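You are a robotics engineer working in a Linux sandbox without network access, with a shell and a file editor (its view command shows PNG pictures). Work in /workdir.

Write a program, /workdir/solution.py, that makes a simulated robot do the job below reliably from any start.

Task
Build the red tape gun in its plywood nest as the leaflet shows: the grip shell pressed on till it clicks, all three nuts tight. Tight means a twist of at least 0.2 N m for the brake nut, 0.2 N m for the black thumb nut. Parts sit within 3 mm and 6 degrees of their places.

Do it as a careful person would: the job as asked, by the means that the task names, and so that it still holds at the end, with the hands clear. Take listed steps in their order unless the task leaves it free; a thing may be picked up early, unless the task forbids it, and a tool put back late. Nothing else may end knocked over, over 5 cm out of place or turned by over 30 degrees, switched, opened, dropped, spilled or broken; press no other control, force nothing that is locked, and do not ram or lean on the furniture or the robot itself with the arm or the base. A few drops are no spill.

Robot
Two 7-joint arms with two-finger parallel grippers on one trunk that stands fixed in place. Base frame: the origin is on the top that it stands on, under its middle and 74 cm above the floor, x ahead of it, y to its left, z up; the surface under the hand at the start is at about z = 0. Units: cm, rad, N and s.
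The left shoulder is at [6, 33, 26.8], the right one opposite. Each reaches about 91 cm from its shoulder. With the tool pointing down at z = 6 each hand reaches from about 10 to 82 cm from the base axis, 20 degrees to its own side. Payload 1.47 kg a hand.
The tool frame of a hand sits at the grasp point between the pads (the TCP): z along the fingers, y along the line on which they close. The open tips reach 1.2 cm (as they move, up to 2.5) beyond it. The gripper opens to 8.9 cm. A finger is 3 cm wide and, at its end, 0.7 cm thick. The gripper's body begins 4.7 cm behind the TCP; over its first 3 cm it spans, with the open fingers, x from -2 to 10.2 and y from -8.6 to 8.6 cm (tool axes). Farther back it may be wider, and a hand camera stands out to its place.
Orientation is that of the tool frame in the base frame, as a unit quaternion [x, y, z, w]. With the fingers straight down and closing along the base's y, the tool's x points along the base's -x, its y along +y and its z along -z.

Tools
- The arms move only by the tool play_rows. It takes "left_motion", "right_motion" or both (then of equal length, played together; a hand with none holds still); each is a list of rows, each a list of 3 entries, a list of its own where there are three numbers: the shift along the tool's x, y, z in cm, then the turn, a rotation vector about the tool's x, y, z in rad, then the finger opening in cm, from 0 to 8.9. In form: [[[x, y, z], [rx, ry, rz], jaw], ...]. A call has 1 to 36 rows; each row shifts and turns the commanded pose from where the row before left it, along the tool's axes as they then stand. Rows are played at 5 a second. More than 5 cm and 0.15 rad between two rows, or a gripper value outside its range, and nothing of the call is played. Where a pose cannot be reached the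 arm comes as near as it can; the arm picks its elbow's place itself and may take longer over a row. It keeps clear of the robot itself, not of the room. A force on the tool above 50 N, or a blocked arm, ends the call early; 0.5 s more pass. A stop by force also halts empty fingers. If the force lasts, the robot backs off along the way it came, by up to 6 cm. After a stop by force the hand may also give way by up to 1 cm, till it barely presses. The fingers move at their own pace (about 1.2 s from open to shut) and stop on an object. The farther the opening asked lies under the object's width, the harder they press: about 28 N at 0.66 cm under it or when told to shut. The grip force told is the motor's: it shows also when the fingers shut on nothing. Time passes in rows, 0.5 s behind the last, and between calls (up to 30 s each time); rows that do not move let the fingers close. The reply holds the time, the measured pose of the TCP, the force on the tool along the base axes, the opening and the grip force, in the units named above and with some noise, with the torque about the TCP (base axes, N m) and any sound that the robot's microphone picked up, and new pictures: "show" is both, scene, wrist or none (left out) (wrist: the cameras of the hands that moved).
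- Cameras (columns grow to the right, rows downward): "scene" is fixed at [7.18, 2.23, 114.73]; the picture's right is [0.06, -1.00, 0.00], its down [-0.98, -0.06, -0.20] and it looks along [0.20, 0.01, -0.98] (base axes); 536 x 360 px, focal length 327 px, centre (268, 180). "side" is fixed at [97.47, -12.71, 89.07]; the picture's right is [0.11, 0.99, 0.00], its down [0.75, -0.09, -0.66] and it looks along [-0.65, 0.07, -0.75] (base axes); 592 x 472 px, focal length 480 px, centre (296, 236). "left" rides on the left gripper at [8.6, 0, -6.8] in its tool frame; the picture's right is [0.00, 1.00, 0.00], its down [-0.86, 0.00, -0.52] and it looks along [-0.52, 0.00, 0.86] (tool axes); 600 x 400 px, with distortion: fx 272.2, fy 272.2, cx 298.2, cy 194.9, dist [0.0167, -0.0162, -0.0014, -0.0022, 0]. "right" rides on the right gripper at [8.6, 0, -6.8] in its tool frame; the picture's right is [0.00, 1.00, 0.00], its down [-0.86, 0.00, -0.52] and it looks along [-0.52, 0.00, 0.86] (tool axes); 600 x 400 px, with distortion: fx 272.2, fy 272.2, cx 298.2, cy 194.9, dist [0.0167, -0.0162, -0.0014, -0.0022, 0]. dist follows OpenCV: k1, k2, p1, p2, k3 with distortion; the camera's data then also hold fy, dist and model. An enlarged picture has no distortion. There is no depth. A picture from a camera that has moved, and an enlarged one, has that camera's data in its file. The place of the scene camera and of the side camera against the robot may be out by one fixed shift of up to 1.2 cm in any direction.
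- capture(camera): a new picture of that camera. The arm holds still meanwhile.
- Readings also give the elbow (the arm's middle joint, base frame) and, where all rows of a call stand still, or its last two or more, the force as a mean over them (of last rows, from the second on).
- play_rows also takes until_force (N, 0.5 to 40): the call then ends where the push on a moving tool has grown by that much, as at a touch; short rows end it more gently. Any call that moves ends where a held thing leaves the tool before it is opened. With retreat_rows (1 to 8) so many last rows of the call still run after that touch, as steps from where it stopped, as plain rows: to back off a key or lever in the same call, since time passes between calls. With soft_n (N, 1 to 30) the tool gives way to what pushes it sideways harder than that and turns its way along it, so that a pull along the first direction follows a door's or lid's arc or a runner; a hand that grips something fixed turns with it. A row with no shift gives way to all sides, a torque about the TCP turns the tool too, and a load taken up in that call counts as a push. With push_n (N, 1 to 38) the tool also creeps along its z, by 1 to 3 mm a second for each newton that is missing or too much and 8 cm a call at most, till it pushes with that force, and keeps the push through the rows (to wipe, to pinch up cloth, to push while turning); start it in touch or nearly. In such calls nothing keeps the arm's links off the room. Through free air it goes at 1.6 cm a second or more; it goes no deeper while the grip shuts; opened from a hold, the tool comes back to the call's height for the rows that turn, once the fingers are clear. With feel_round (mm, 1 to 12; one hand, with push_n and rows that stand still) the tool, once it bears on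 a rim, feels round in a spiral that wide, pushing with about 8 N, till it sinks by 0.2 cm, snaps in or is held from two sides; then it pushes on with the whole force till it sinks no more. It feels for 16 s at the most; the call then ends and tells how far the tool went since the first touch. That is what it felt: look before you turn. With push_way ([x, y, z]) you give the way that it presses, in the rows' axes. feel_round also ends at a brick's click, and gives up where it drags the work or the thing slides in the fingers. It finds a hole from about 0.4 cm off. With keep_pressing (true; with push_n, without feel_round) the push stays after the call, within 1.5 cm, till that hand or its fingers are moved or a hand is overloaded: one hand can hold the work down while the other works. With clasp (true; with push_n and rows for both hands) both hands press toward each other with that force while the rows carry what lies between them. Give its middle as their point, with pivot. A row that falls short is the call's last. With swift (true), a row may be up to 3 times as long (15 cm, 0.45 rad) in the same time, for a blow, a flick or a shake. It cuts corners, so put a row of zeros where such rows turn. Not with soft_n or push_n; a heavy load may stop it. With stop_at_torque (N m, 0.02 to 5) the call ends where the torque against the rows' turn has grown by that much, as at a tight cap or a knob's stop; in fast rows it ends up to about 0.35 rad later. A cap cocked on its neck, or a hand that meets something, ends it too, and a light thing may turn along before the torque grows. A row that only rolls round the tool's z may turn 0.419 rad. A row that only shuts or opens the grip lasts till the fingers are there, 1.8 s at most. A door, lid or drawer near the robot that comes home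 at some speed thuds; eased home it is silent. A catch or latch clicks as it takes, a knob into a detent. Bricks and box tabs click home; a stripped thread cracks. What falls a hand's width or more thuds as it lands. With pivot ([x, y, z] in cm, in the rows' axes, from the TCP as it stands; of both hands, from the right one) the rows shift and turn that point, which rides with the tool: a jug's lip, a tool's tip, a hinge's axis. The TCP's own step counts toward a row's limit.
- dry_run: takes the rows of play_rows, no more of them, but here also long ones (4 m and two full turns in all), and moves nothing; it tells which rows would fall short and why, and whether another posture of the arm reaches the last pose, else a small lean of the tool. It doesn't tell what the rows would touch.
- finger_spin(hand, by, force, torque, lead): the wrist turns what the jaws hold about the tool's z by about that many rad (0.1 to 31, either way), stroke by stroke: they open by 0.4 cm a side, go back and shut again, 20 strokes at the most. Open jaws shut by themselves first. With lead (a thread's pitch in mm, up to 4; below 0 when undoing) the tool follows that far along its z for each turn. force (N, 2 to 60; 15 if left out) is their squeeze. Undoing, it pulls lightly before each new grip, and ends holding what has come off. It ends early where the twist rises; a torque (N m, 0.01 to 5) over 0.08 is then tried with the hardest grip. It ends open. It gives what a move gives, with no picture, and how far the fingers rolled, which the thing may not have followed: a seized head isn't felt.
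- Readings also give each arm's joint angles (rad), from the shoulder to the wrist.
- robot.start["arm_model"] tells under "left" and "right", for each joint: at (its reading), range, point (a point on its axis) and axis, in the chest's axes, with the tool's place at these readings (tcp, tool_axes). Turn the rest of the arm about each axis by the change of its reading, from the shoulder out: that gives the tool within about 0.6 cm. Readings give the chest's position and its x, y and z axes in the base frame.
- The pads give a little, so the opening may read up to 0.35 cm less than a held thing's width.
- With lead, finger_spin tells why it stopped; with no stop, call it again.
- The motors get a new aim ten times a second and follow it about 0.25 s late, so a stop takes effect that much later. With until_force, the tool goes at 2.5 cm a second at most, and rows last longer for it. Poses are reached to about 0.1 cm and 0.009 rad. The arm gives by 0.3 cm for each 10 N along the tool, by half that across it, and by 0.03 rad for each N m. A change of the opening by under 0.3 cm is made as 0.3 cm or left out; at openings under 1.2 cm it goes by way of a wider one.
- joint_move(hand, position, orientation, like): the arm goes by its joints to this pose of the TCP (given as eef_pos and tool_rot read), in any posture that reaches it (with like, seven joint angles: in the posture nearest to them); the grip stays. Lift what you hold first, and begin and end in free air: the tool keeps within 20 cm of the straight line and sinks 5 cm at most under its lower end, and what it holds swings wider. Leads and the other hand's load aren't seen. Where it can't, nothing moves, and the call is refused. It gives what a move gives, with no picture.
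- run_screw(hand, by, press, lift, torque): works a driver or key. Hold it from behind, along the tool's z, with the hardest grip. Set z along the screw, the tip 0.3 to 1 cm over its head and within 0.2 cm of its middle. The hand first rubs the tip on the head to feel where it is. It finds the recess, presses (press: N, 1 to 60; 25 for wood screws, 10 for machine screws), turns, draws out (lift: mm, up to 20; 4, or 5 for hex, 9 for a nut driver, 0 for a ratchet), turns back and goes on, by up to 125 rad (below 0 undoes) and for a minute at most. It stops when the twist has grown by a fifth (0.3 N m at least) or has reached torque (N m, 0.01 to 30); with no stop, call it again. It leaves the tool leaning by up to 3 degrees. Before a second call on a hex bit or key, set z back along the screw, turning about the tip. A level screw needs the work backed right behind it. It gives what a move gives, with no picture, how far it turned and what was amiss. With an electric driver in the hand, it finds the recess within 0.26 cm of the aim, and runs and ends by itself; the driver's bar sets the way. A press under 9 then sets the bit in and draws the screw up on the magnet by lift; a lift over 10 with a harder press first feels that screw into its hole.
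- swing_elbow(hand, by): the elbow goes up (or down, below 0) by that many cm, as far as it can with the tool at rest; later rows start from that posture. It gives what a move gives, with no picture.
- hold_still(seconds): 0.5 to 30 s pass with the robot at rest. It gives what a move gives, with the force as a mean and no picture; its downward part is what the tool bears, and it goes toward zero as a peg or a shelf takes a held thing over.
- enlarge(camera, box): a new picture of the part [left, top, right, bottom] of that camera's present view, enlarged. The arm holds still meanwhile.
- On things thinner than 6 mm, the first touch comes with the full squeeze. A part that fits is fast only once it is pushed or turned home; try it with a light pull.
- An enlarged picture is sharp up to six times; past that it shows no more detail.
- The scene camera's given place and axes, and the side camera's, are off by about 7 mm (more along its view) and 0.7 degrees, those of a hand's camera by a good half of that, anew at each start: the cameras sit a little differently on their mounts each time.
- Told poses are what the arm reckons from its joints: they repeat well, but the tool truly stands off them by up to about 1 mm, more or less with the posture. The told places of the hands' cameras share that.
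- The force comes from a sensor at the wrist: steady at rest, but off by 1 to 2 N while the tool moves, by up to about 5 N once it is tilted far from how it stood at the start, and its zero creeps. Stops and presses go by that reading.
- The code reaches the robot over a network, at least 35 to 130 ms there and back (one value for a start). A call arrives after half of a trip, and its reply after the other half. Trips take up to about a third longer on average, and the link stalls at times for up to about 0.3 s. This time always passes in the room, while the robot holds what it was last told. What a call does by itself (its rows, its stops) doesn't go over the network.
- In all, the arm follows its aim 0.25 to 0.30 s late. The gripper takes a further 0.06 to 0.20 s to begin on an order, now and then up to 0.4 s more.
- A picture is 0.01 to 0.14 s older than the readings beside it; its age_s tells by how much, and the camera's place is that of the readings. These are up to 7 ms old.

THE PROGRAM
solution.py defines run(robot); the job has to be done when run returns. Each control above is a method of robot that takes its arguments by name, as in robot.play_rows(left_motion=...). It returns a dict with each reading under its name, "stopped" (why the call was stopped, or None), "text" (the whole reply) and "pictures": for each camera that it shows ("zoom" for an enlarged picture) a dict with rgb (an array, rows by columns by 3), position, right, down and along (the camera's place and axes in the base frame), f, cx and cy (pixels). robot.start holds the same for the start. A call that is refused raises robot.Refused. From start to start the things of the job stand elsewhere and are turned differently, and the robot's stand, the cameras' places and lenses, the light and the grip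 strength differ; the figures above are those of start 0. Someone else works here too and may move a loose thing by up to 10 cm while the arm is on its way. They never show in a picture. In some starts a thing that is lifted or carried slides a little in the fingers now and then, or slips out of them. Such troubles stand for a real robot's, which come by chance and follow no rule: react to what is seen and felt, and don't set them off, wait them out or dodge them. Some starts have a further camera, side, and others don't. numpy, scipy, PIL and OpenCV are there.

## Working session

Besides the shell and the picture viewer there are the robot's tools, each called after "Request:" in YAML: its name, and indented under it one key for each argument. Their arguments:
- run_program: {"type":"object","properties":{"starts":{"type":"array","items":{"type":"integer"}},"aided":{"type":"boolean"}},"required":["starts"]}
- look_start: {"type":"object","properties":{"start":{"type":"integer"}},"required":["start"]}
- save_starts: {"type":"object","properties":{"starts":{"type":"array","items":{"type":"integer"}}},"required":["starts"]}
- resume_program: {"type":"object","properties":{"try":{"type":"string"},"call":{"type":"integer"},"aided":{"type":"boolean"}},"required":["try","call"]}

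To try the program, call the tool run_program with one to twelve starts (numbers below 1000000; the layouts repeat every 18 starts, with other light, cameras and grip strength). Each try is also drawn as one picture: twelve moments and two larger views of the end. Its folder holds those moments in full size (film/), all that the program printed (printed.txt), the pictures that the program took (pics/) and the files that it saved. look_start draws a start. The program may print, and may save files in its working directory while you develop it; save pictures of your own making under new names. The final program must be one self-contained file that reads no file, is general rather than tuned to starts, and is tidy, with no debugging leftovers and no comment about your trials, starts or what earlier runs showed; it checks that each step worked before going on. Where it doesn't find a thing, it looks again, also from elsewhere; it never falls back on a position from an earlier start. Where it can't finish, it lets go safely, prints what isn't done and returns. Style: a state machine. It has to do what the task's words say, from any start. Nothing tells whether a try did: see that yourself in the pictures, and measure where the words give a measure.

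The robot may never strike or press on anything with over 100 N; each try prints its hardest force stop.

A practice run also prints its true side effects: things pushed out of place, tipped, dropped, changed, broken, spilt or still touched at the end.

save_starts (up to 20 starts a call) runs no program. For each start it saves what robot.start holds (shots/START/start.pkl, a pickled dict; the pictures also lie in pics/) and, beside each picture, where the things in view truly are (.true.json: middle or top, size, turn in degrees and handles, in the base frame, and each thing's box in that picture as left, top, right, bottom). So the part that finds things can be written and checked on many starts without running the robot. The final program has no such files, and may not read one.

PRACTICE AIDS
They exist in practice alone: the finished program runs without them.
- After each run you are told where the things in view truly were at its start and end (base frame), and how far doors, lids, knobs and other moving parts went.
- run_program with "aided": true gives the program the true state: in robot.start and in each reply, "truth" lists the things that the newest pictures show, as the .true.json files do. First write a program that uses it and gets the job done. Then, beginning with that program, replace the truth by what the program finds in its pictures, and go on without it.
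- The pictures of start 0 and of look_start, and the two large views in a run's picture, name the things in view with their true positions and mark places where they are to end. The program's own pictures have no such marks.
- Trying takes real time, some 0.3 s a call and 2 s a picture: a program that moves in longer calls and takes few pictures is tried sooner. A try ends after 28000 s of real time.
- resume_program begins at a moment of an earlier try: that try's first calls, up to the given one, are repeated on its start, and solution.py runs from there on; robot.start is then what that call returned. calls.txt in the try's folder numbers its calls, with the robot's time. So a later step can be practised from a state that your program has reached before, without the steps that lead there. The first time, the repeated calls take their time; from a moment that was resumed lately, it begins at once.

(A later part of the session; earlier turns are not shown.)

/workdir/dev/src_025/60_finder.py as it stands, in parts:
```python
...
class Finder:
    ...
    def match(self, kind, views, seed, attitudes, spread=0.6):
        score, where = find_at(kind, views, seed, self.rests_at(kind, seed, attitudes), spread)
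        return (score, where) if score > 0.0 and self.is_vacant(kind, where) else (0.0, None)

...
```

```bash
cd /workdir; python - <<'E'
import re,glob,collections,numpy as np
S=collections.defaultdict(list)
for f in sorted(glob.glob('runs/029_*/out.txt')+glob.glob('runs/032_*/out.txt')+glob.glob('runs/028_*/out.txt')):
    st=None
    for l in open(f):
        m=re.match(r'\[(\d+) t=\S+ cpu=\d+\] (\w+) ?(.*)',l)
        if m: st=m[2]; n=m[1]; continue
        m=re.match(r'\s+fit (.+?) v(\d+) s=(\S+)',l)
        if m and st=='locate': S[st,m[1]].append((float(m[3]),f[5:-8],n))
        if m and st=='inspect':
            a=re.findall(r'(\d\.\d\d)@',l)
            if a: S[st,m[1]].append((float(a[0]),f[5:-8],n))
for k in sorted(S):
    v=sorted(x for x in S[k] if not (x[1]=='032_start35' and k[1]=='brake spring')); print(k,len(v),'med',v[len(v)//2][0],[f'{a} {b[1:3]}_{b[9:]}@{c}' for a,b,c in v[:4]])
E
grep -n -B1 -A8 "locate black thumb" runs/032_start31/out.txt | sed -n 14,30p | cut -c1-150
```

```text
('inspect', 'black thumb nut') 49 med 0.58 ['0.27 28_22@782', '0.45 28_20@1234', '0.45 28_22@710', '0.46 28_20@1249']
('inspect', 'brake nut') 22 med 0.59 ['0.44 28_26@4182', '0.46 28_23@1319', '0.48 28_22@1045', '0.51 28_26@4208']
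('inspect', 'brake pad') 12 med 0.7 ['0.54 28_26@1292', '0.58 28_20@1284', '0.58 29_44@969', '0.59 29_28@599']
('inspect', 'brake spring') 25 med 0.51 ['0.17 28_26@3180', '0.21 28_26@2941', '0.26 29_29@682', '0.39 29_28@751']
('inspect', 'brass washer') 10 med 0.68 ['0.55 29_18@715', '0.58 28_22@1016', '0.62 28_26@4138', '0.63 28_20@1407']
('inspect', 'grip shell') 22 med 0.46 ['0.37 29_29@225', '0.4 29_18@255', '0.41 29_28@279', '0.42 28_20@257']
('inspect', 'rubber roller') 12 med 0.64 ['0.52 28_23@928', '0.54 29_18@348', '0.59 29_29@329', '0.59 32_30@641']
('inspect', 'side plate') 12 med 0.61 ['0.54 28_26@1127', '0.54 29_28@477', '0.56 32_30@730', '0.59 28_20@1161']
('inspect', 'spacer sleeve') 24 med 0.68 ['0.53 29_28@448', '0.55 28_26@1097', '0.58 32_31@453', '0.6 32_33@387']
('inspect', 'tape guide') 11 med 0.58 ['0.5 32_30@612', '0.52 28_23@899', '0.53 29_18@319', '0.54 28_22@559']
('inspect', 'tape hub') 63 med 0.4 ['0.33 28_22@914', '0.34 28_26@1879', '0.34 32_31@707', '0.35 28_26@2149']
('inspect', 'tape roll') 41 med 0.53 ['0.45 28_23@1211', '0.46 28_26@2721', '0.47 28_26@2358', '0.47 28_26@2488']
('inspect', 'tape wiper') 12 med 0.59 ['0.49 28_23@449', '0.53 29_29@254', '0.53 32_33@266', '0.56 32_35@213']
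('locate', 'black thumb nut') 57 med 0.61 ['0.23 32_31@582', '0.41 32_35@424', '0.45 28_22@733', '0.46 29_28@485']
('locate', 'brake nut') 20 med 0.67 ['0.57 28_20@1417', '0.59 28_22@1024', '0.59 29_18@723', '0.59 29_28@788']
('locate', 'brake pad') 30 med 0.74 ['0.58 29_28@574', '0.6 29_28@574', '0.63 28_22@861', '0.63 32_31@649']
('locate', 'brake spring') 48 med 0.41 ['0.12 29_29@1702', '0.16 29_29@855', '0.16 29_29@885', '0.19 29_29@1894']
('locate', 'brass washer') 24 med 0.67 ['0.61 28_22@995', '0.61 28_22@995', '0.62 28_23@1254', '0.62 28_26@4098']
('locate', 'grip shell') 56 med 0.46 ['0.03 28_23@225', '0.03 29_29@167', '0.04 32_30@178', '0.29 29_28@242']
('locate', 'rubber roller') 30 med 0.69 ['0.5 29_28@348', '0.55 32_30@620', '0.56 32_30@620', '0.59 28_20@1026']
('locate', 'side plate') 24 med 0.65 ['0.6 29_29@402', '0.61 32_30@709', '0.61 32_31@507', '0.63 28_20@1140']
('locate', 'spacer sleeve') 60 med 0.71 ['0.49 28_20@1057', '0.54 32_30@678', '0.55 28_26@1076', '0.56 28_20@1057']
('locate', 'tape guide') 53 med 0.62 ['0.04 28_26@559', '0.14 32_30@475', '0.44 28_26@559', '0.49 32_31@373']
('locate', 'tape hub') 58 med 0.4 ['0.03 29_28@624', '0.23 28_26@1722', '0.28 28_26@1592', '0.3 28_22@893']
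('locate', 'tape roll') 48 med 0.62 ['0.5 28_26@2431', '0.51 28_23@1190', '0.51 28_26@2496', '0.51 32_33@624']
('locate', 'tape wiper') 56 med 0.61 ['0.04 32_31@319', '0.42 32_30@249', '0.45 28_20@265', '0.5 32_35@192']
295-   fit black thumb nut v164 s=0.23 d=[-0.1  -0.07 -0.  ] r=[-0.     0.     0.014]
296-[583 t=1228.5 cpu=254] seek black thumb nut
297-   confirm black thumb nut [ 34.2 -26.2   0.9] 0.74 (array([ 34.3, -26.3,   0.7]), array([-0., -0.,  1.])) v170 5s
298-   search black thumb nut (array([ 34.3, -26.3,   0.7]), 0.0) 8 0.74
299-[601 t=1263.3 cpu=262] approach black thumb nut
300-   pick right w=2.58 tilt=0.00 aside=0.00 overlap=1.16 tcp=[ 34.3 -26.3   2.7] -> carry
301:[603 t=1274.0 cpu=264] locate black thumb nut
302-   fit black thumb nut v171 s=0.71 d=[ 0.08 -0.    0.02] r=[-0.     0.001 -0.01 ]
303-   fit black thumb nut v172 s=0.68 d=[ 0.07 -0.05 -0.01] r=[ 0.    -0.     0.006]
304-[606 t=1275.3 cpu=264] grasp black thumb nut
305-[610 t=1281.7 cpu=264] carry black thumb nut
306-[612 t=1284.1 cpu=264] align black thumb nut
307-   fit black thumb nut v173 s=0.64 d=[ 0.03  0.02 -0.02] r=[ 0.002 -0.004  0.005]
308-   fit black thumb nut v173 s=0.61 d=[ 0.02  0.02 -0.01] r=[ 0.003 -0.007  0.008]
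309-   fit frame v173 s=0.55 d=[ 0.07 -0.18 -0.  ] r=[ 0.     0.002 -0.004]
```

```bash
cd /workdir; wc -l dev/src/*.py; ls runs | tail -12; cat dev/src/70_job.py
```

```text
   235 dev/src/10_geom.py
    47 dev/src/20_frame.py
   275 dev/src/25_parts.py
   167 dev/src/30_view.py
    38 dev/src/35_fit.py
   171 dev/src/37_search.py
   213 dev/src/40_arm.py
   188 dev/src/50_bench.py
   213 dev/src/55_grasp.py
   256 dev/src/60_finder.py
   564 dev/src/70_job.py
  2367 total
028_start22
028_start23
028_start26
029_start18
029_start28
029_start29
029_start44
030_start18
032_start30
032_start31
032_start33
032_start35


# ---------------------------------------------------------------- the job, as a state machine

HOVER = 7.0
MOST_TROUBLES, MOST_APPROACHES, MOST_REMEDIES = 8, 14, 3
IN_HAND = (0.12, 0.04, 0.04, 0.008, 0.02, 0.015)
SLID_IN_HAND = (0.04, 0.04, 0.6, 0.02, 0.25, 0.03)
ON_PIN = (0.3, 0.3, 0.1, 0.01, 0.01, 0.15)
SNAP_FORCE, NUDGE_FORCE = 46.0, 8.0
SNUG_TORQUE, FULL_TORQUE = 0.32, 0.45
THREAD_LENGTH, SAFELY_ON, OFF_PIN = 0.55, 0.8, 0.65


@dataclass
class Step:
    """A part's seat in the frame's axes and the height of its underside when it first meets the frame.

    straddle is the opening at which the fingertips can press on the part; a nut has a pitch (mm).
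    """
    kind: Kind
    seat: np.ndarray
    entry: float
    straddle: float = 0.0
    pitch: float = 0.0

    @property
    def height(self):
        return self.seat[2, 3]

    @property
    def is_fastened(self):
        return self.kind is SHELL or self.pitch > 0.0


def on_pins(pins, height):
    return shift(*pins[0], height) @ turn(z=math.atan2(*np.subtract(pins[1], pins[0])[::-1]))


STEPS = (
    Step(SHELL, shift(*GRIP_MIDDLE, GRIP_TOP + 0.05) @ turn(z=math.pi / 2), 3.5),
    Step(WIPER, on_pins(WIPER_PINS, NEST_TOP - 0.05), THIN_PIN_TOP),
    Step(GUIDE, on_pins(GUIDE_PINS, FRAME_TOP), THIN_PIN_TOP),
    Step(ROLLER, shift(*ROLLER_PIN, FRAME_TOP), ROLLER_PIN_TOP, 1.2),
    *(Step(sleeve, shift(*post, FRAME_TOP), POST_TOP, 0.9) for sleeve, post in zip(SLEEVES, POSTS)),
    Step(PLATE, shift(*ROLLER_PIN, 6.4), POST_TOP, 1.5),
    *(Step(nut, shift(*post, 6.7), POST_TOP, pitch=1.0) for nut, post in zip(THUMB_NUTS, POSTS)),
    Step(PAD, shift(*SPINDLE, FRAME_TOP), SPINDLE_TOP, 1.5),
    Step(HUB, shift(*SPINDLE, 1.6), SPINDLE_TOP, 1.3),
    Step(ROLL, shift(*SPINDLE, 1.75), 4.55),
    Step(SPRING, shift(*SPINDLE, 5.6), SPINDLE_TOP, 1.05),
    Step(WASHER, shift(*SPINDLE, 6.8), SPINDLE_TOP, 1.2),
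    Step(BRAKE_NUT, shift(*SPINDLE, 7.2), SPINDLE_TOP, pitch=1.25),
)


def around(thing, margin):
    return np.vstack([thing.corners + margin * way for way in (*np.eye(3), *-np.eye(3))])


class Job:
    """Each state is a method that gives the next state.

    Once:      start, find_frame, calibrate, take_stock
    Each part: choose_part, (seek), approach, (drag), locate, grasp, (set_down), carry, align, engage, lower,
               let_go, inspect, (snap, tighten, loosen, nudge)
    Otherwise: recover, give_up, finish, report
    """

    def __init__(self, robot):
        self.robot, self.bench = robot, Bench(robot)
        self.finder = Finder(self.bench)
        self.is_stocked, self.done, self.doubts = False, 0, []
        self.arm = self.pick = self.landing = self.after_grasp = None
        self.begin_step(None)

    def begin_step(self, part):
        self.part, self.failed_picks = part, []
        self.troubles = self.approaches = self.remedies = 0
        self.is_placed = self.is_fast = False

    @property
    def step(self):
        return STEPS[self.done]

    @property
    def frame(self):
        return self.finder.frame

    @property
    def seat(self):
        return self.frame.where @ self.landing.where

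    # ---- getting to know the bench

    def start(self):
        for arm in self.bench.arms:
            arm.follow([shift(-3.0, 0.0, HIGH_HEIGHT - arm.tool[2, 3]) @ arm.tool])
        return self.find_frame

    def find_frame(self):
        self.finder.find_frame(self.troubles)
        return self.calibrate

    def calibrate(self):
        for arm in self.bench.by_nearness(self.frame.centre):
            if not arm.calibrated:
                self.finder.calibrate(arm, self.troubles)
        return self.take_stock

    def take_stock(self):
        self.finder.take_stock()
        if self.finder.missing() and self.finder.rounds < 3:
            return self.take_stock
        self.is_stocked = True
        return self.choose_part

    # ---- fetching a part

    def choose_part(self):
        if self.done == len(STEPS):
            return self.finish
        self.begin_step(next((part for part in self.finder.loose if part.kind is self.step.kind), None))
        return self.approach if self.part else self.seek

    def seek(self):
        """Look for a part that is not where it was, or that has not shown yet."""
        finder, kind = self.finder, self.step.kind
        if not self.part:
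            finder.take_stock()
            self.part = next((part for part in finder.loose if part.kind is kind), None)
        elif not finder.find_again(self.part):
            raise Trouble(f"the {kind.name} was not found again")
        if not self.part:
            raise Trouble(f"the {kind.name} was not found")
        self.is_placed = False
        return self.approach

    def fitters(self):
        """The arms that may put the part on: those that are neither folded up nor stretched out there, if any."""
        seat = self.frame.where @ self.step.seat
        arms = self.bench.by_nearness(seat[:, 3])
        return [arm for arm in arms if 24.0 < arm.polar(seat)[0] < 71.0] or arms

    def seatings(self, arm, pick):
        is_fit = pick.grip.exact and arm in self.fitters()
        rests = turned_alike(self.step.kind, self.frame.where @ self.step.seat) if is_fit else ()
        return landings(self.bench, arm, self.part, pick.grip, pick.hold, rests, MOST_DROP)

    def plans(self):
        """Picks, each with its arm and the state to follow it: straight to the seat, or by way of the table."""
        part = self.part
        arms = self.bench.by_nearness(part.centre, self.frame.centre)
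        options = functools.lru_cache(maxsize=None)(functools.partial(picks, self.bench, part=part))

        def leaves_it(grade, is_firm):
            return lambda _, pick: pick.is_firm == is_firm and table_rest(part.kind, pick.grip, pick.hold)[0] == grade

        stages = [(self.set_down, leaves_it(grade, is_firm), SLOPES)
                  for grade in (STANDS, RIGHTS_ITSELF, LIES_ON_SIDE, LIES_ANYHOW) for is_firm in (True, False)]
        stages.insert(0, (self.carry, self.seatings, SLOPES[:1]))
        stages.insert(2, (self.carry, self.seatings, SLOPES[1:]))
        for state, suits, choices in stages:
            for slopes, arm in itertools.product(choices, arms):
                untried = (pick for pick in options(arm, slopes=slopes) if not self.has_failed(arm, pick))
                for pick in itertools.islice((pick for pick in untried if suits(arm, pick)), 4):
                    yield arm, pick, state

    def has_failed(self, arm, pick):
        return any(taker is arm and distance(pick.tool, tool) < 0.4 and angle_between(pick.tool, tool) < 0.2
                   for taker, tool in self.failed_picks)

    def approach(self):
        self.approaches += 1
        if self.approaches > MOST_APPROACHES:
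            return self.give_up
        for arm, pick, state in self.plans():
            self.bench.call_on(arm)
            arm.jaw = pick.opening
            self.failed_picks.append((arm, pick.tool))
            has_arrived = self.bench.travel(arm, backed_off(pick.tool, HOVER), [pick.tool])
            self.failed_picks.pop()
            if has_arrived:
                self.arm, self.pick, self.after_grasp, self.is_placed = arm, pick, state, False
                self.part.where = pick.tool @ pick.hold
                return self.locate
        self.failed_picks.clear()
        return self.drag

    def drag(self):
        """Draw a part that no hand can take into the open, with the fingertips on its top."""
        bench, part = self.bench, self.part
        for arm, tool, move in drags(bench, part)[:12]:
            bench.call_on(arm)
            arm.jaw = 0.0
            if bench.travel(arm, shift(z=2.0) @ tool, [tool, move @ tool]):
                down = shift(z=part.centre[2] - part.corners[:, 2].max())
                if arm.follow([down @ tool], step=0.25, until_force=3.0):
                    arm.draw(move)
                    part.where = move @ part.where
                arm.rise(HOVER)
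                return self.seek
        raise Trouble(f"no hand can take the {part.kind.name}")

    def clear_height(self):
        """How far above its grasp the hand's tips are clear of the part."""
        tips = Thing(gripper(round(self.pick.opening, 1)), self.pick.tool).corners[:, 2].min()
        return self.part.corners[:, 2].max() + 1.0 - tips

    def locate(self):
        """Look at the part from the hover and again from just above it: it may have been moved."""
        arm, part = self.arm, self.part
        for is_near in (False, True):
            if is_near:
                arm.move([backed_off(self.pick.tool, self.clear_height())])
            view = self.bench.view(arm, around(part, 1.2))
            where, score = fit(part.kind, part.where, [view], STANDING, (0.3, 0.2, 0.1, 0.05, 0.03))
            if score < 0.5 * part.kind.clarity:
                return self.seek
            part.where, old = where, self.pick
            self.pick = plan_pick(self.bench, arm, part, where, old.grip, old.tilt, old.aside, caution=0.75)
            if not self.pick:
                self.pick = old
                self.failed_picks.append((arm, old.tool))
                return self.approach
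        return self.grasp

    def check_grip(self):
        if not self.is_gripping():
            raise Trouble(f"the {self.part.kind.name} is not between the fingers")

    def is_gripping(self):
        return -0.45 < self.arm.width - self.pick.grip.width < 0.25

    def grasp(self):
        arm, part, pick = self.arm, self.part, self.pick
        self.failed_picks.append((arm, pick.tool))
        arm.move([backed_off(pick.tool, self.clear_height() - 0.5)])
        arm.follow([pick.tool], step=0.4, until_force=5.0)
        missed = place(inverse(arm.tool), pick.tool[:3, 3])
        if np.linalg.norm(missed) > 0.3:
            raise Trouble(f"the fingers met something on their way to the {part.kind.name}")
        pick.hold = shift(missed[0], 0.0, missed[2]) @ pick.hold
        arm.set_jaw(0.0)
        self.check_grip()
        self.failed_picks.pop()
        arm.load, arm.hold, arm.heard = part, pick.hold, ""
        arm.rise(HOVER)
        return self.after_grasp

    def sight_load(self):
        """See how the part lies in the hand, where it may have slid down or swung.

        Gives the view, and whether the part was seen.
        """
        self.check_grip()
        arm, part = self.arm, self.part
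        view = self.bench.view(arm, np.vstack([around(part, 0.8), part.corners - 2.0 * UP]))
        expected = arm.tool @ self.pick.hold
        pads = pointing_down((expected @ self.pick.grip.axes)[:3, 3], heading(arm.tool))
        where, score = fit(part.kind, expected, [view], IN_HAND, (0.12, 0.07, 0.04, 0.025), pads)
        slid, better = fit(part.kind, expected, [view], SLID_IN_HAND, (0.4, 0.25, 0.12, 0.07, 0.04, 0.025), pads)
        is_seen = max(score, better) > 0.4 * part.kind.clarity
        if is_seen and better > score + 0.08:
            where, self.pick.hold = slid, inverse(arm.tool) @ slid
        if is_seen:
            arm.hold, part.where = inverse(arm.tool) @ where, where
        return view, is_seen

    def release(self):
        self.arm.load = None
        self.arm.set_jaw(self.pick.grip.width + RELEASE_PLAY)
        self.arm.rise(HOVER)

    def landings_aside(self):
        """Where to leave the part: upright if the hold allows it, or else so that the next pick can stand it up."""
        bench, finder, arm, part, grip = self.bench, self.finder, self.arm, self.part, self.pick.grip
        grade, rest = table_rest(part.kind, grip, arm.hold)
        (_, right), (_, left) = finder.area
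        area = ((14.0, right + 6.0), (58.0, left - 6.0))
        radius = part.kind.radius * (1.0 if grade == STANDS else 1.4)
        takers = [arm] if arm in self.fitters() else [arm, self.fitters()[0]]
        on_table = [[shift(*spot) @ turn(z=yaw) @ rest for yaw in np.arange(16) * FULL_TURN / 16]
                    for spot in bench.free_spots(takers, area, radius, self.frame.centre)[:24]]

        def handy(rests, ledge=None, tipping=UPRIGHT):
            gaps = [bench.clearance(Thing(part.kind, where @ tipping), (part, ledge)) for where in rests]
            clear = [where for where, gap in zip(rests, gaps) if gap > (0.6 if ledge else 1.5)]
            return landings(bench, arm, part, grip, arm.hold, clear, MOST_DROP_ON_TABLE + 0.1)

        if grade == LIES_ON_SIDE:
            ledges = (finder.nest, finder.board) if part.kind in (WIPER, GUIDE) else ()
            choices = [(ledge, *rests_on_edges(rest, ledge)) for ledge in ledges]
            for ledge, rests, tipping in choices + [(None, rests, UPRIGHT) for rests in on_table[:6:2]]:
                useful = (landing for landing in handy(rests, ledge, tipping)
                          if can_be_stood_up(bench, part.kind, landing.where @ tipping))
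                yield from itertools.islice(useful, 3)
        for rests in on_table:
            yield from handy(rests)[:3]

    def put_aside(self):
        """Leave the part on a free spot; false if there is no way."""
        arm = self.arm
        self.sight_load()
        for landing in self.landings_aside():
            tool = backed_off(landing.where @ inverse(arm.hold), landing.drop)
            if self.bench.travel(arm, shift(z=1.5) @ tool, [tool]):
                arm.follow([shift(z=-0.1) @ tool], step=0.2, until_force=3.0)
                self.release()
                self.part.where = landing.where
                return True
        return False

    def set_down(self):
        """Put the part down, to take it anew."""
        if not self.put_aside():
            raise Trouble(f"there is no free spot for the {self.part.kind.name}")
        return self.approach if lean(self.part.where) < 0.01 and not self.troubles else self.seek

    # ---- putting a part on

    def carry(self):
        arm = self.arm
        for landing in self.seatings(arm, self.pick)[:6]:
            tool = landing.where @ inverse(arm.hold)
            hover = shift(z=self.step.entry + 2.0 - self.step.height) @ tool
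            if self.bench.travel(arm, hover, [shift(z=landing.drop) @ tool]):
                self.landing = Landing(inverse(self.frame.where) @ landing.where, landing.drop)
                return self.align
        return self.set_down

    def align(self):
        """Bring the part just above its pin, by pictures of both: the frame has play in its pocket."""
        arm, entry = self.arm, self.step.entry
        for gaps in ((1.2, 0.7), (0.3,)):
            close, is_seen = self.sight_load()
            if not is_seen:
                raise Trouble(f"the {self.part.kind.name} does not show as it should in the hand")
            self.finder.follow_frame([close, self.bench.view(arm, self.frame.corners)])
            for gap in gaps:
                arm.move([shift(z=entry + gap - self.seat[2, 3]) @ self.seat @ inverse(arm.hold)])
        return self.engage

    def sink(self, underside, step, force):
        """Move the part straight toward this height till it meets something; gives the height reached."""
        arm = self.arm
        arm.follow([shift(z=underside - (arm.aim @ arm.hold)[2, 3]) @ arm.aim], step=step, until_force=force)
        self.check_grip()
        return self.part.where[2, 3]

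    def check_on_pin(self, depth):
        """The part has to be level, in line with its seat, and at least this deep on its pin."""
        where = self.part.where
        is_off = np.linalg.norm((where - self.seat)[:2, 3]) > OFF_PIN or lean(where) > 0.15
        if is_off or where[2, 3] > self.step.entry - depth:
            raise Trouble(f"the {self.part.kind.name} did not go on")

    def engage(self):
        step = self.step
        if self.sink(max(step.height, step.entry - 0.7), 0.15, 3.5) > step.entry - 0.3:
            self.arm.feel_for_hole(3.0)
        self.sight_load()
        self.check_on_pin(0.3)
        return self.lower

    def lower(self):
        """Take the part down as far as the fingers can go; it may catch where a thread ends."""
        step = self.step
        goal = step.height + (THREAD_LENGTH if step.pitch else self.landing.drop)
        for attempt in range(4):
            reached = self.sink(goal, 0.3, 5.0)
            if reached < goal + (0.6 if step.is_fastened else 0.3):
                self.check_on_pin(0.0)
                return self.let_go
            if attempt < 2:
                self.sink(min(step.entry - 0.3, reached + 0.3), 0.3, 5.0)
            elif attempt == 2:
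                self.arm.feel_for_hole(1.5 if reached < step.entry - SAFELY_ON else 4.0)
        self.check_on_pin(SAFELY_ON)
        return self.let_go

    def let_go(self):
        self.is_placed = True
        self.release()
        return self.inspect

    # ---- checking a part, and making it fast

    def sight_placed(self):
        """Find the part at any height on its pin, from two sides or more; false if it is not there."""
        part, step, seat = self.part, self.step, self.seat
        part.where, toward = seat, heading(self.arm.tool)
        points = np.vstack([around(part, 1.2), part.corners + (step.entry - step.height) * UP])
        views = []
        for sides in ((0.0, 1.6), (-1.6, 0.8)):
            looks = (self.bench.look(self.arm, points, 8.0 + np.ptp(points[:, 2]) / 2, toward + side, 0.66)
                     for side in sides)
            views += filter(None, looks)
            trials = [(0.0, None)]
            for above in np.arange(0.0, step.entry - step.height + 0.1, 0.45):
                where, score = fit(part.kind, shift(z=above) @ seat, views, ON_PIN, (0.4, 0.3, 0.2, 0.1, 0.05, 0.03))
                if np.linalg.norm((where - seat)[:2, 3]) < 0.5 and where[2, 3] > seat[2, 3] - 0.3:
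                    trials.append((score * (0.9 if above else 1.0), where))
            score, where = max(trials, key=lambda trial: trial[0])
            if score > 0.45 * part.kind.clarity:
                part.where = where
                return True
        return False

    def inspect(self):
        step = self.step
        if not self.sight_placed() and not self.is_fast:
            return self.seek
        is_home = self.part.where[2, 3] < self.seat[2, 3] + 0.25 and lean(self.part.where) < 0.08
        if is_home and self.is_fast == step.is_fastened:
            return self.next_part
        self.remedies += 1
        if self.remedies > MOST_REMEDIES and self.is_fast:
            self.doubts.append(f"the {step.kind.name} is fast, but seems to sit too high")
            return self.next_part
        if step.pitch:
            return self.give_up if self.remedies > MOST_REMEDIES else self.loosen if self.is_fast else self.tighten
        if self.remedies > MOST_REMEDIES:
            self.remedies = 0
            return self.approach
        return self.snap if step.kind is SHELL else self.nudge

    def go_above(self, tools, opening):
        """Take the hand above the handiest of these poses; gives that pose."""
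        bench, arm = self.bench, self.arm
        arm.jaw = opening
        tools = [tool for tool in tools if is_likely_in_reach(arm, tool)]
        for tool in sorted(tools, key=lambda tool: strain(bench, arm, tool, opening, (self.part,)))[:4]:
            above = self.step.entry + 1.5 + fingertip(opening) - tool[2, 3]
            if bench.travel(arm, shift(z=max(2.5, above)) @ tool, [tool]):
                return tool
        raise Trouble(f"the hand found no way to the {self.part.kind.name}")

    def touch_top(self, along, force):
        """Bring the fingertips down on the part, along from its grip, till they push with this force."""
        part, step = self.part, self.step
        spot = part.kind.grips[0].axes[:2, 3] + (along, 0.0)
        top = place(part.where, (*spot, 2 * part.kind.middle[2])) + fingertip(step.straddle) * UP
        ways = [heading(self.seat @ grip.axes) for grip in part.kind.grips if grip.exact]
        tool = self.go_above([pointing_down(top, way) for way in ways], step.straddle)
        self.arm.follow([shift(z=self.seat[2, 3] - part.where[2, 3] - 0.2) @ tool], step=0.25, until_force=force)

    def nudge(self):
        self.touch_top(0.0, NUDGE_FORCE)
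        self.arm.rise(HOVER)
        return self.inspect

    def snap(self):
        """Press on the shell ever harder till it clicks: in its middle, or else over one of its studs."""
        arm = self.arm
        self.touch_top((0.0, STUD_SPAN, -STUD_SPAN)[self.remedies - 1], 5.0)
        arm.heard = "" if self.is_fast else arm.heard
        for _ in range(14):
            if "snap" in arm.heard or arm.force[2] > SNAP_FORCE:
                break
            deeper = min(0.3, 0.035 * (SNAP_FORCE + 1.5 - arm.force[2]))
            arm.play([shift(*(0.01 * arm.force[:2]), -deeper) @ arm.aim] * 3)
        self.is_fast = self.is_fast or "snap" in arm.heard
        arm.rise(HOVER)
        return self.inspect

    def straddle_nut(self):
        """Set the open fingers round the nut on its thread; gives the tool's pose."""
        grip = self.part.kind.grips[0]
        tcp = place(self.part.where, grasp_of(grip)[:3, 3]) + 0.15 * UP
        tool = self.go_above([pointing_down(tcp, way) for way in np.arange(12) * FULL_TURN / 12], grip.width + 1.2)
        self.arm.follow([tool], step=0.4, until_force=5.0)
        if distance(self.arm.tool, tool) > 0.4:
            raise Trouble(f"the fingers met something on their way to the {self.part.kind.name}")
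        return tool

    def spin_nut(self, by, force, torque):
        """Turn the nut on; gives whether the twist has reached the torque."""
        reply = self.robot.finger_spin(hand=self.arm.hand, by=by, force=force, torque=torque, lead=self.step.pitch)
        return "rose to the torque" in (self.arm.read(reply)["stopped"] or "")

    def tighten(self):
        """Run the nut down till it is snug, then give it a last stroke with a hard grip."""
        arm = self.arm
        tool = self.straddle_nut()
        lowest = tool[2, 3] + self.seat[2, 3] - self.part.where[2, 3] + 0.2
        for _ in range(5):
            self.is_fast = self.spin_nut(20.0, 20.0, SNUG_TORQUE)
            arm.move([pointing_down((*tool[:2, 3], max(lowest, arm.tool[2, 3])), heading(arm.tool))])
            if self.is_fast:
                self.spin_nut(3.0, 50.0, FULL_TORQUE)
                break
        arm.rise(HOVER)
        return self.inspect

    def loosen(self):
        """Back off a nut that got tight before it was home, so that it can start afresh."""
        self.straddle_nut()
        self.is_fast = False
        self.arm.read(self.robot.finger_spin(hand=self.arm.hand, by=-12.0, force=40.0, lead=-self.step.pitch))
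        self.arm.set_jaw(self.arm.jaw)
        self.arm.rise(HOVER)
        return self.inspect

    def next_part(self):
        self.finder.loose.remove(self.part)
        self.part.where = self.seat
        self.done += 1
        return self.choose_part

    # ---- troubles, and the end

    def after_trouble(self, state, trouble):
        print(f"Trouble in {state.__name__}: {trouble}")
        self.troubles += 1
        if state in (self.give_up, self.finish):
            return self.finish if state == self.give_up else self.report
        if self.troubles > MOST_TROUBLES:
            return self.give_up
        return self.recover if self.is_stocked else state

    def recover(self):
        """Lift the hand clear, and go on from what it holds."""
        arm = self.bench.working
        if arm.load and not self.is_gripping():
            arm.load.where, arm.load = shift(z=-arm.load.corners[:, 2].min()) @ arm.load.where, None
        if not arm.load:
            arm.set_jaw(max(arm.jaw, self.pick.opening if self.pick else 0.0))
        arm.follow([arm.raised(np.clip(CRUISE_HEIGHT - arm.tool[2, 3], 0.0, HOVER))], step=1.5)
        self.bench.step_out(arm)
        if arm.load:
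            return self.carry if self.troubles % 2 else self.set_down
        return self.inspect if self.is_placed else self.seek

    def give_up(self):
        """Put down what is held, where it does no harm."""
        arm = self.bench.working
        if arm and arm.load:
            arm.follow([shift(z=HOVER) @ arm.tool], step=1.0)
            if not (self.is_gripping() and self.put_aside()):
                arm.follow([shift(z=-arm.load.corners[:, 2].min()) @ arm.tool], step=0.5, until_force=4.0)
                self.release()
        return self.finish

    def finish(self):
        for arm in self.bench.arms:
            self.bench.park(arm)
        return self.report

    def report(self):
        missing = [step.kind.name for step in STEPS[self.done:]]
        print(f"Not done, still to fit: {', '.join(missing)}." if missing else "The tape gun is built.")
        for doubt in self.doubts:
            print(f"In doubt: {doubt}.")


def run(robot):
    job = Job(robot)
    state = job.start
    while state:
        try:
            state = state()
        except (Trouble, robot.Refused) as trouble:
            state = job.after_trouble(state, trouble)
```

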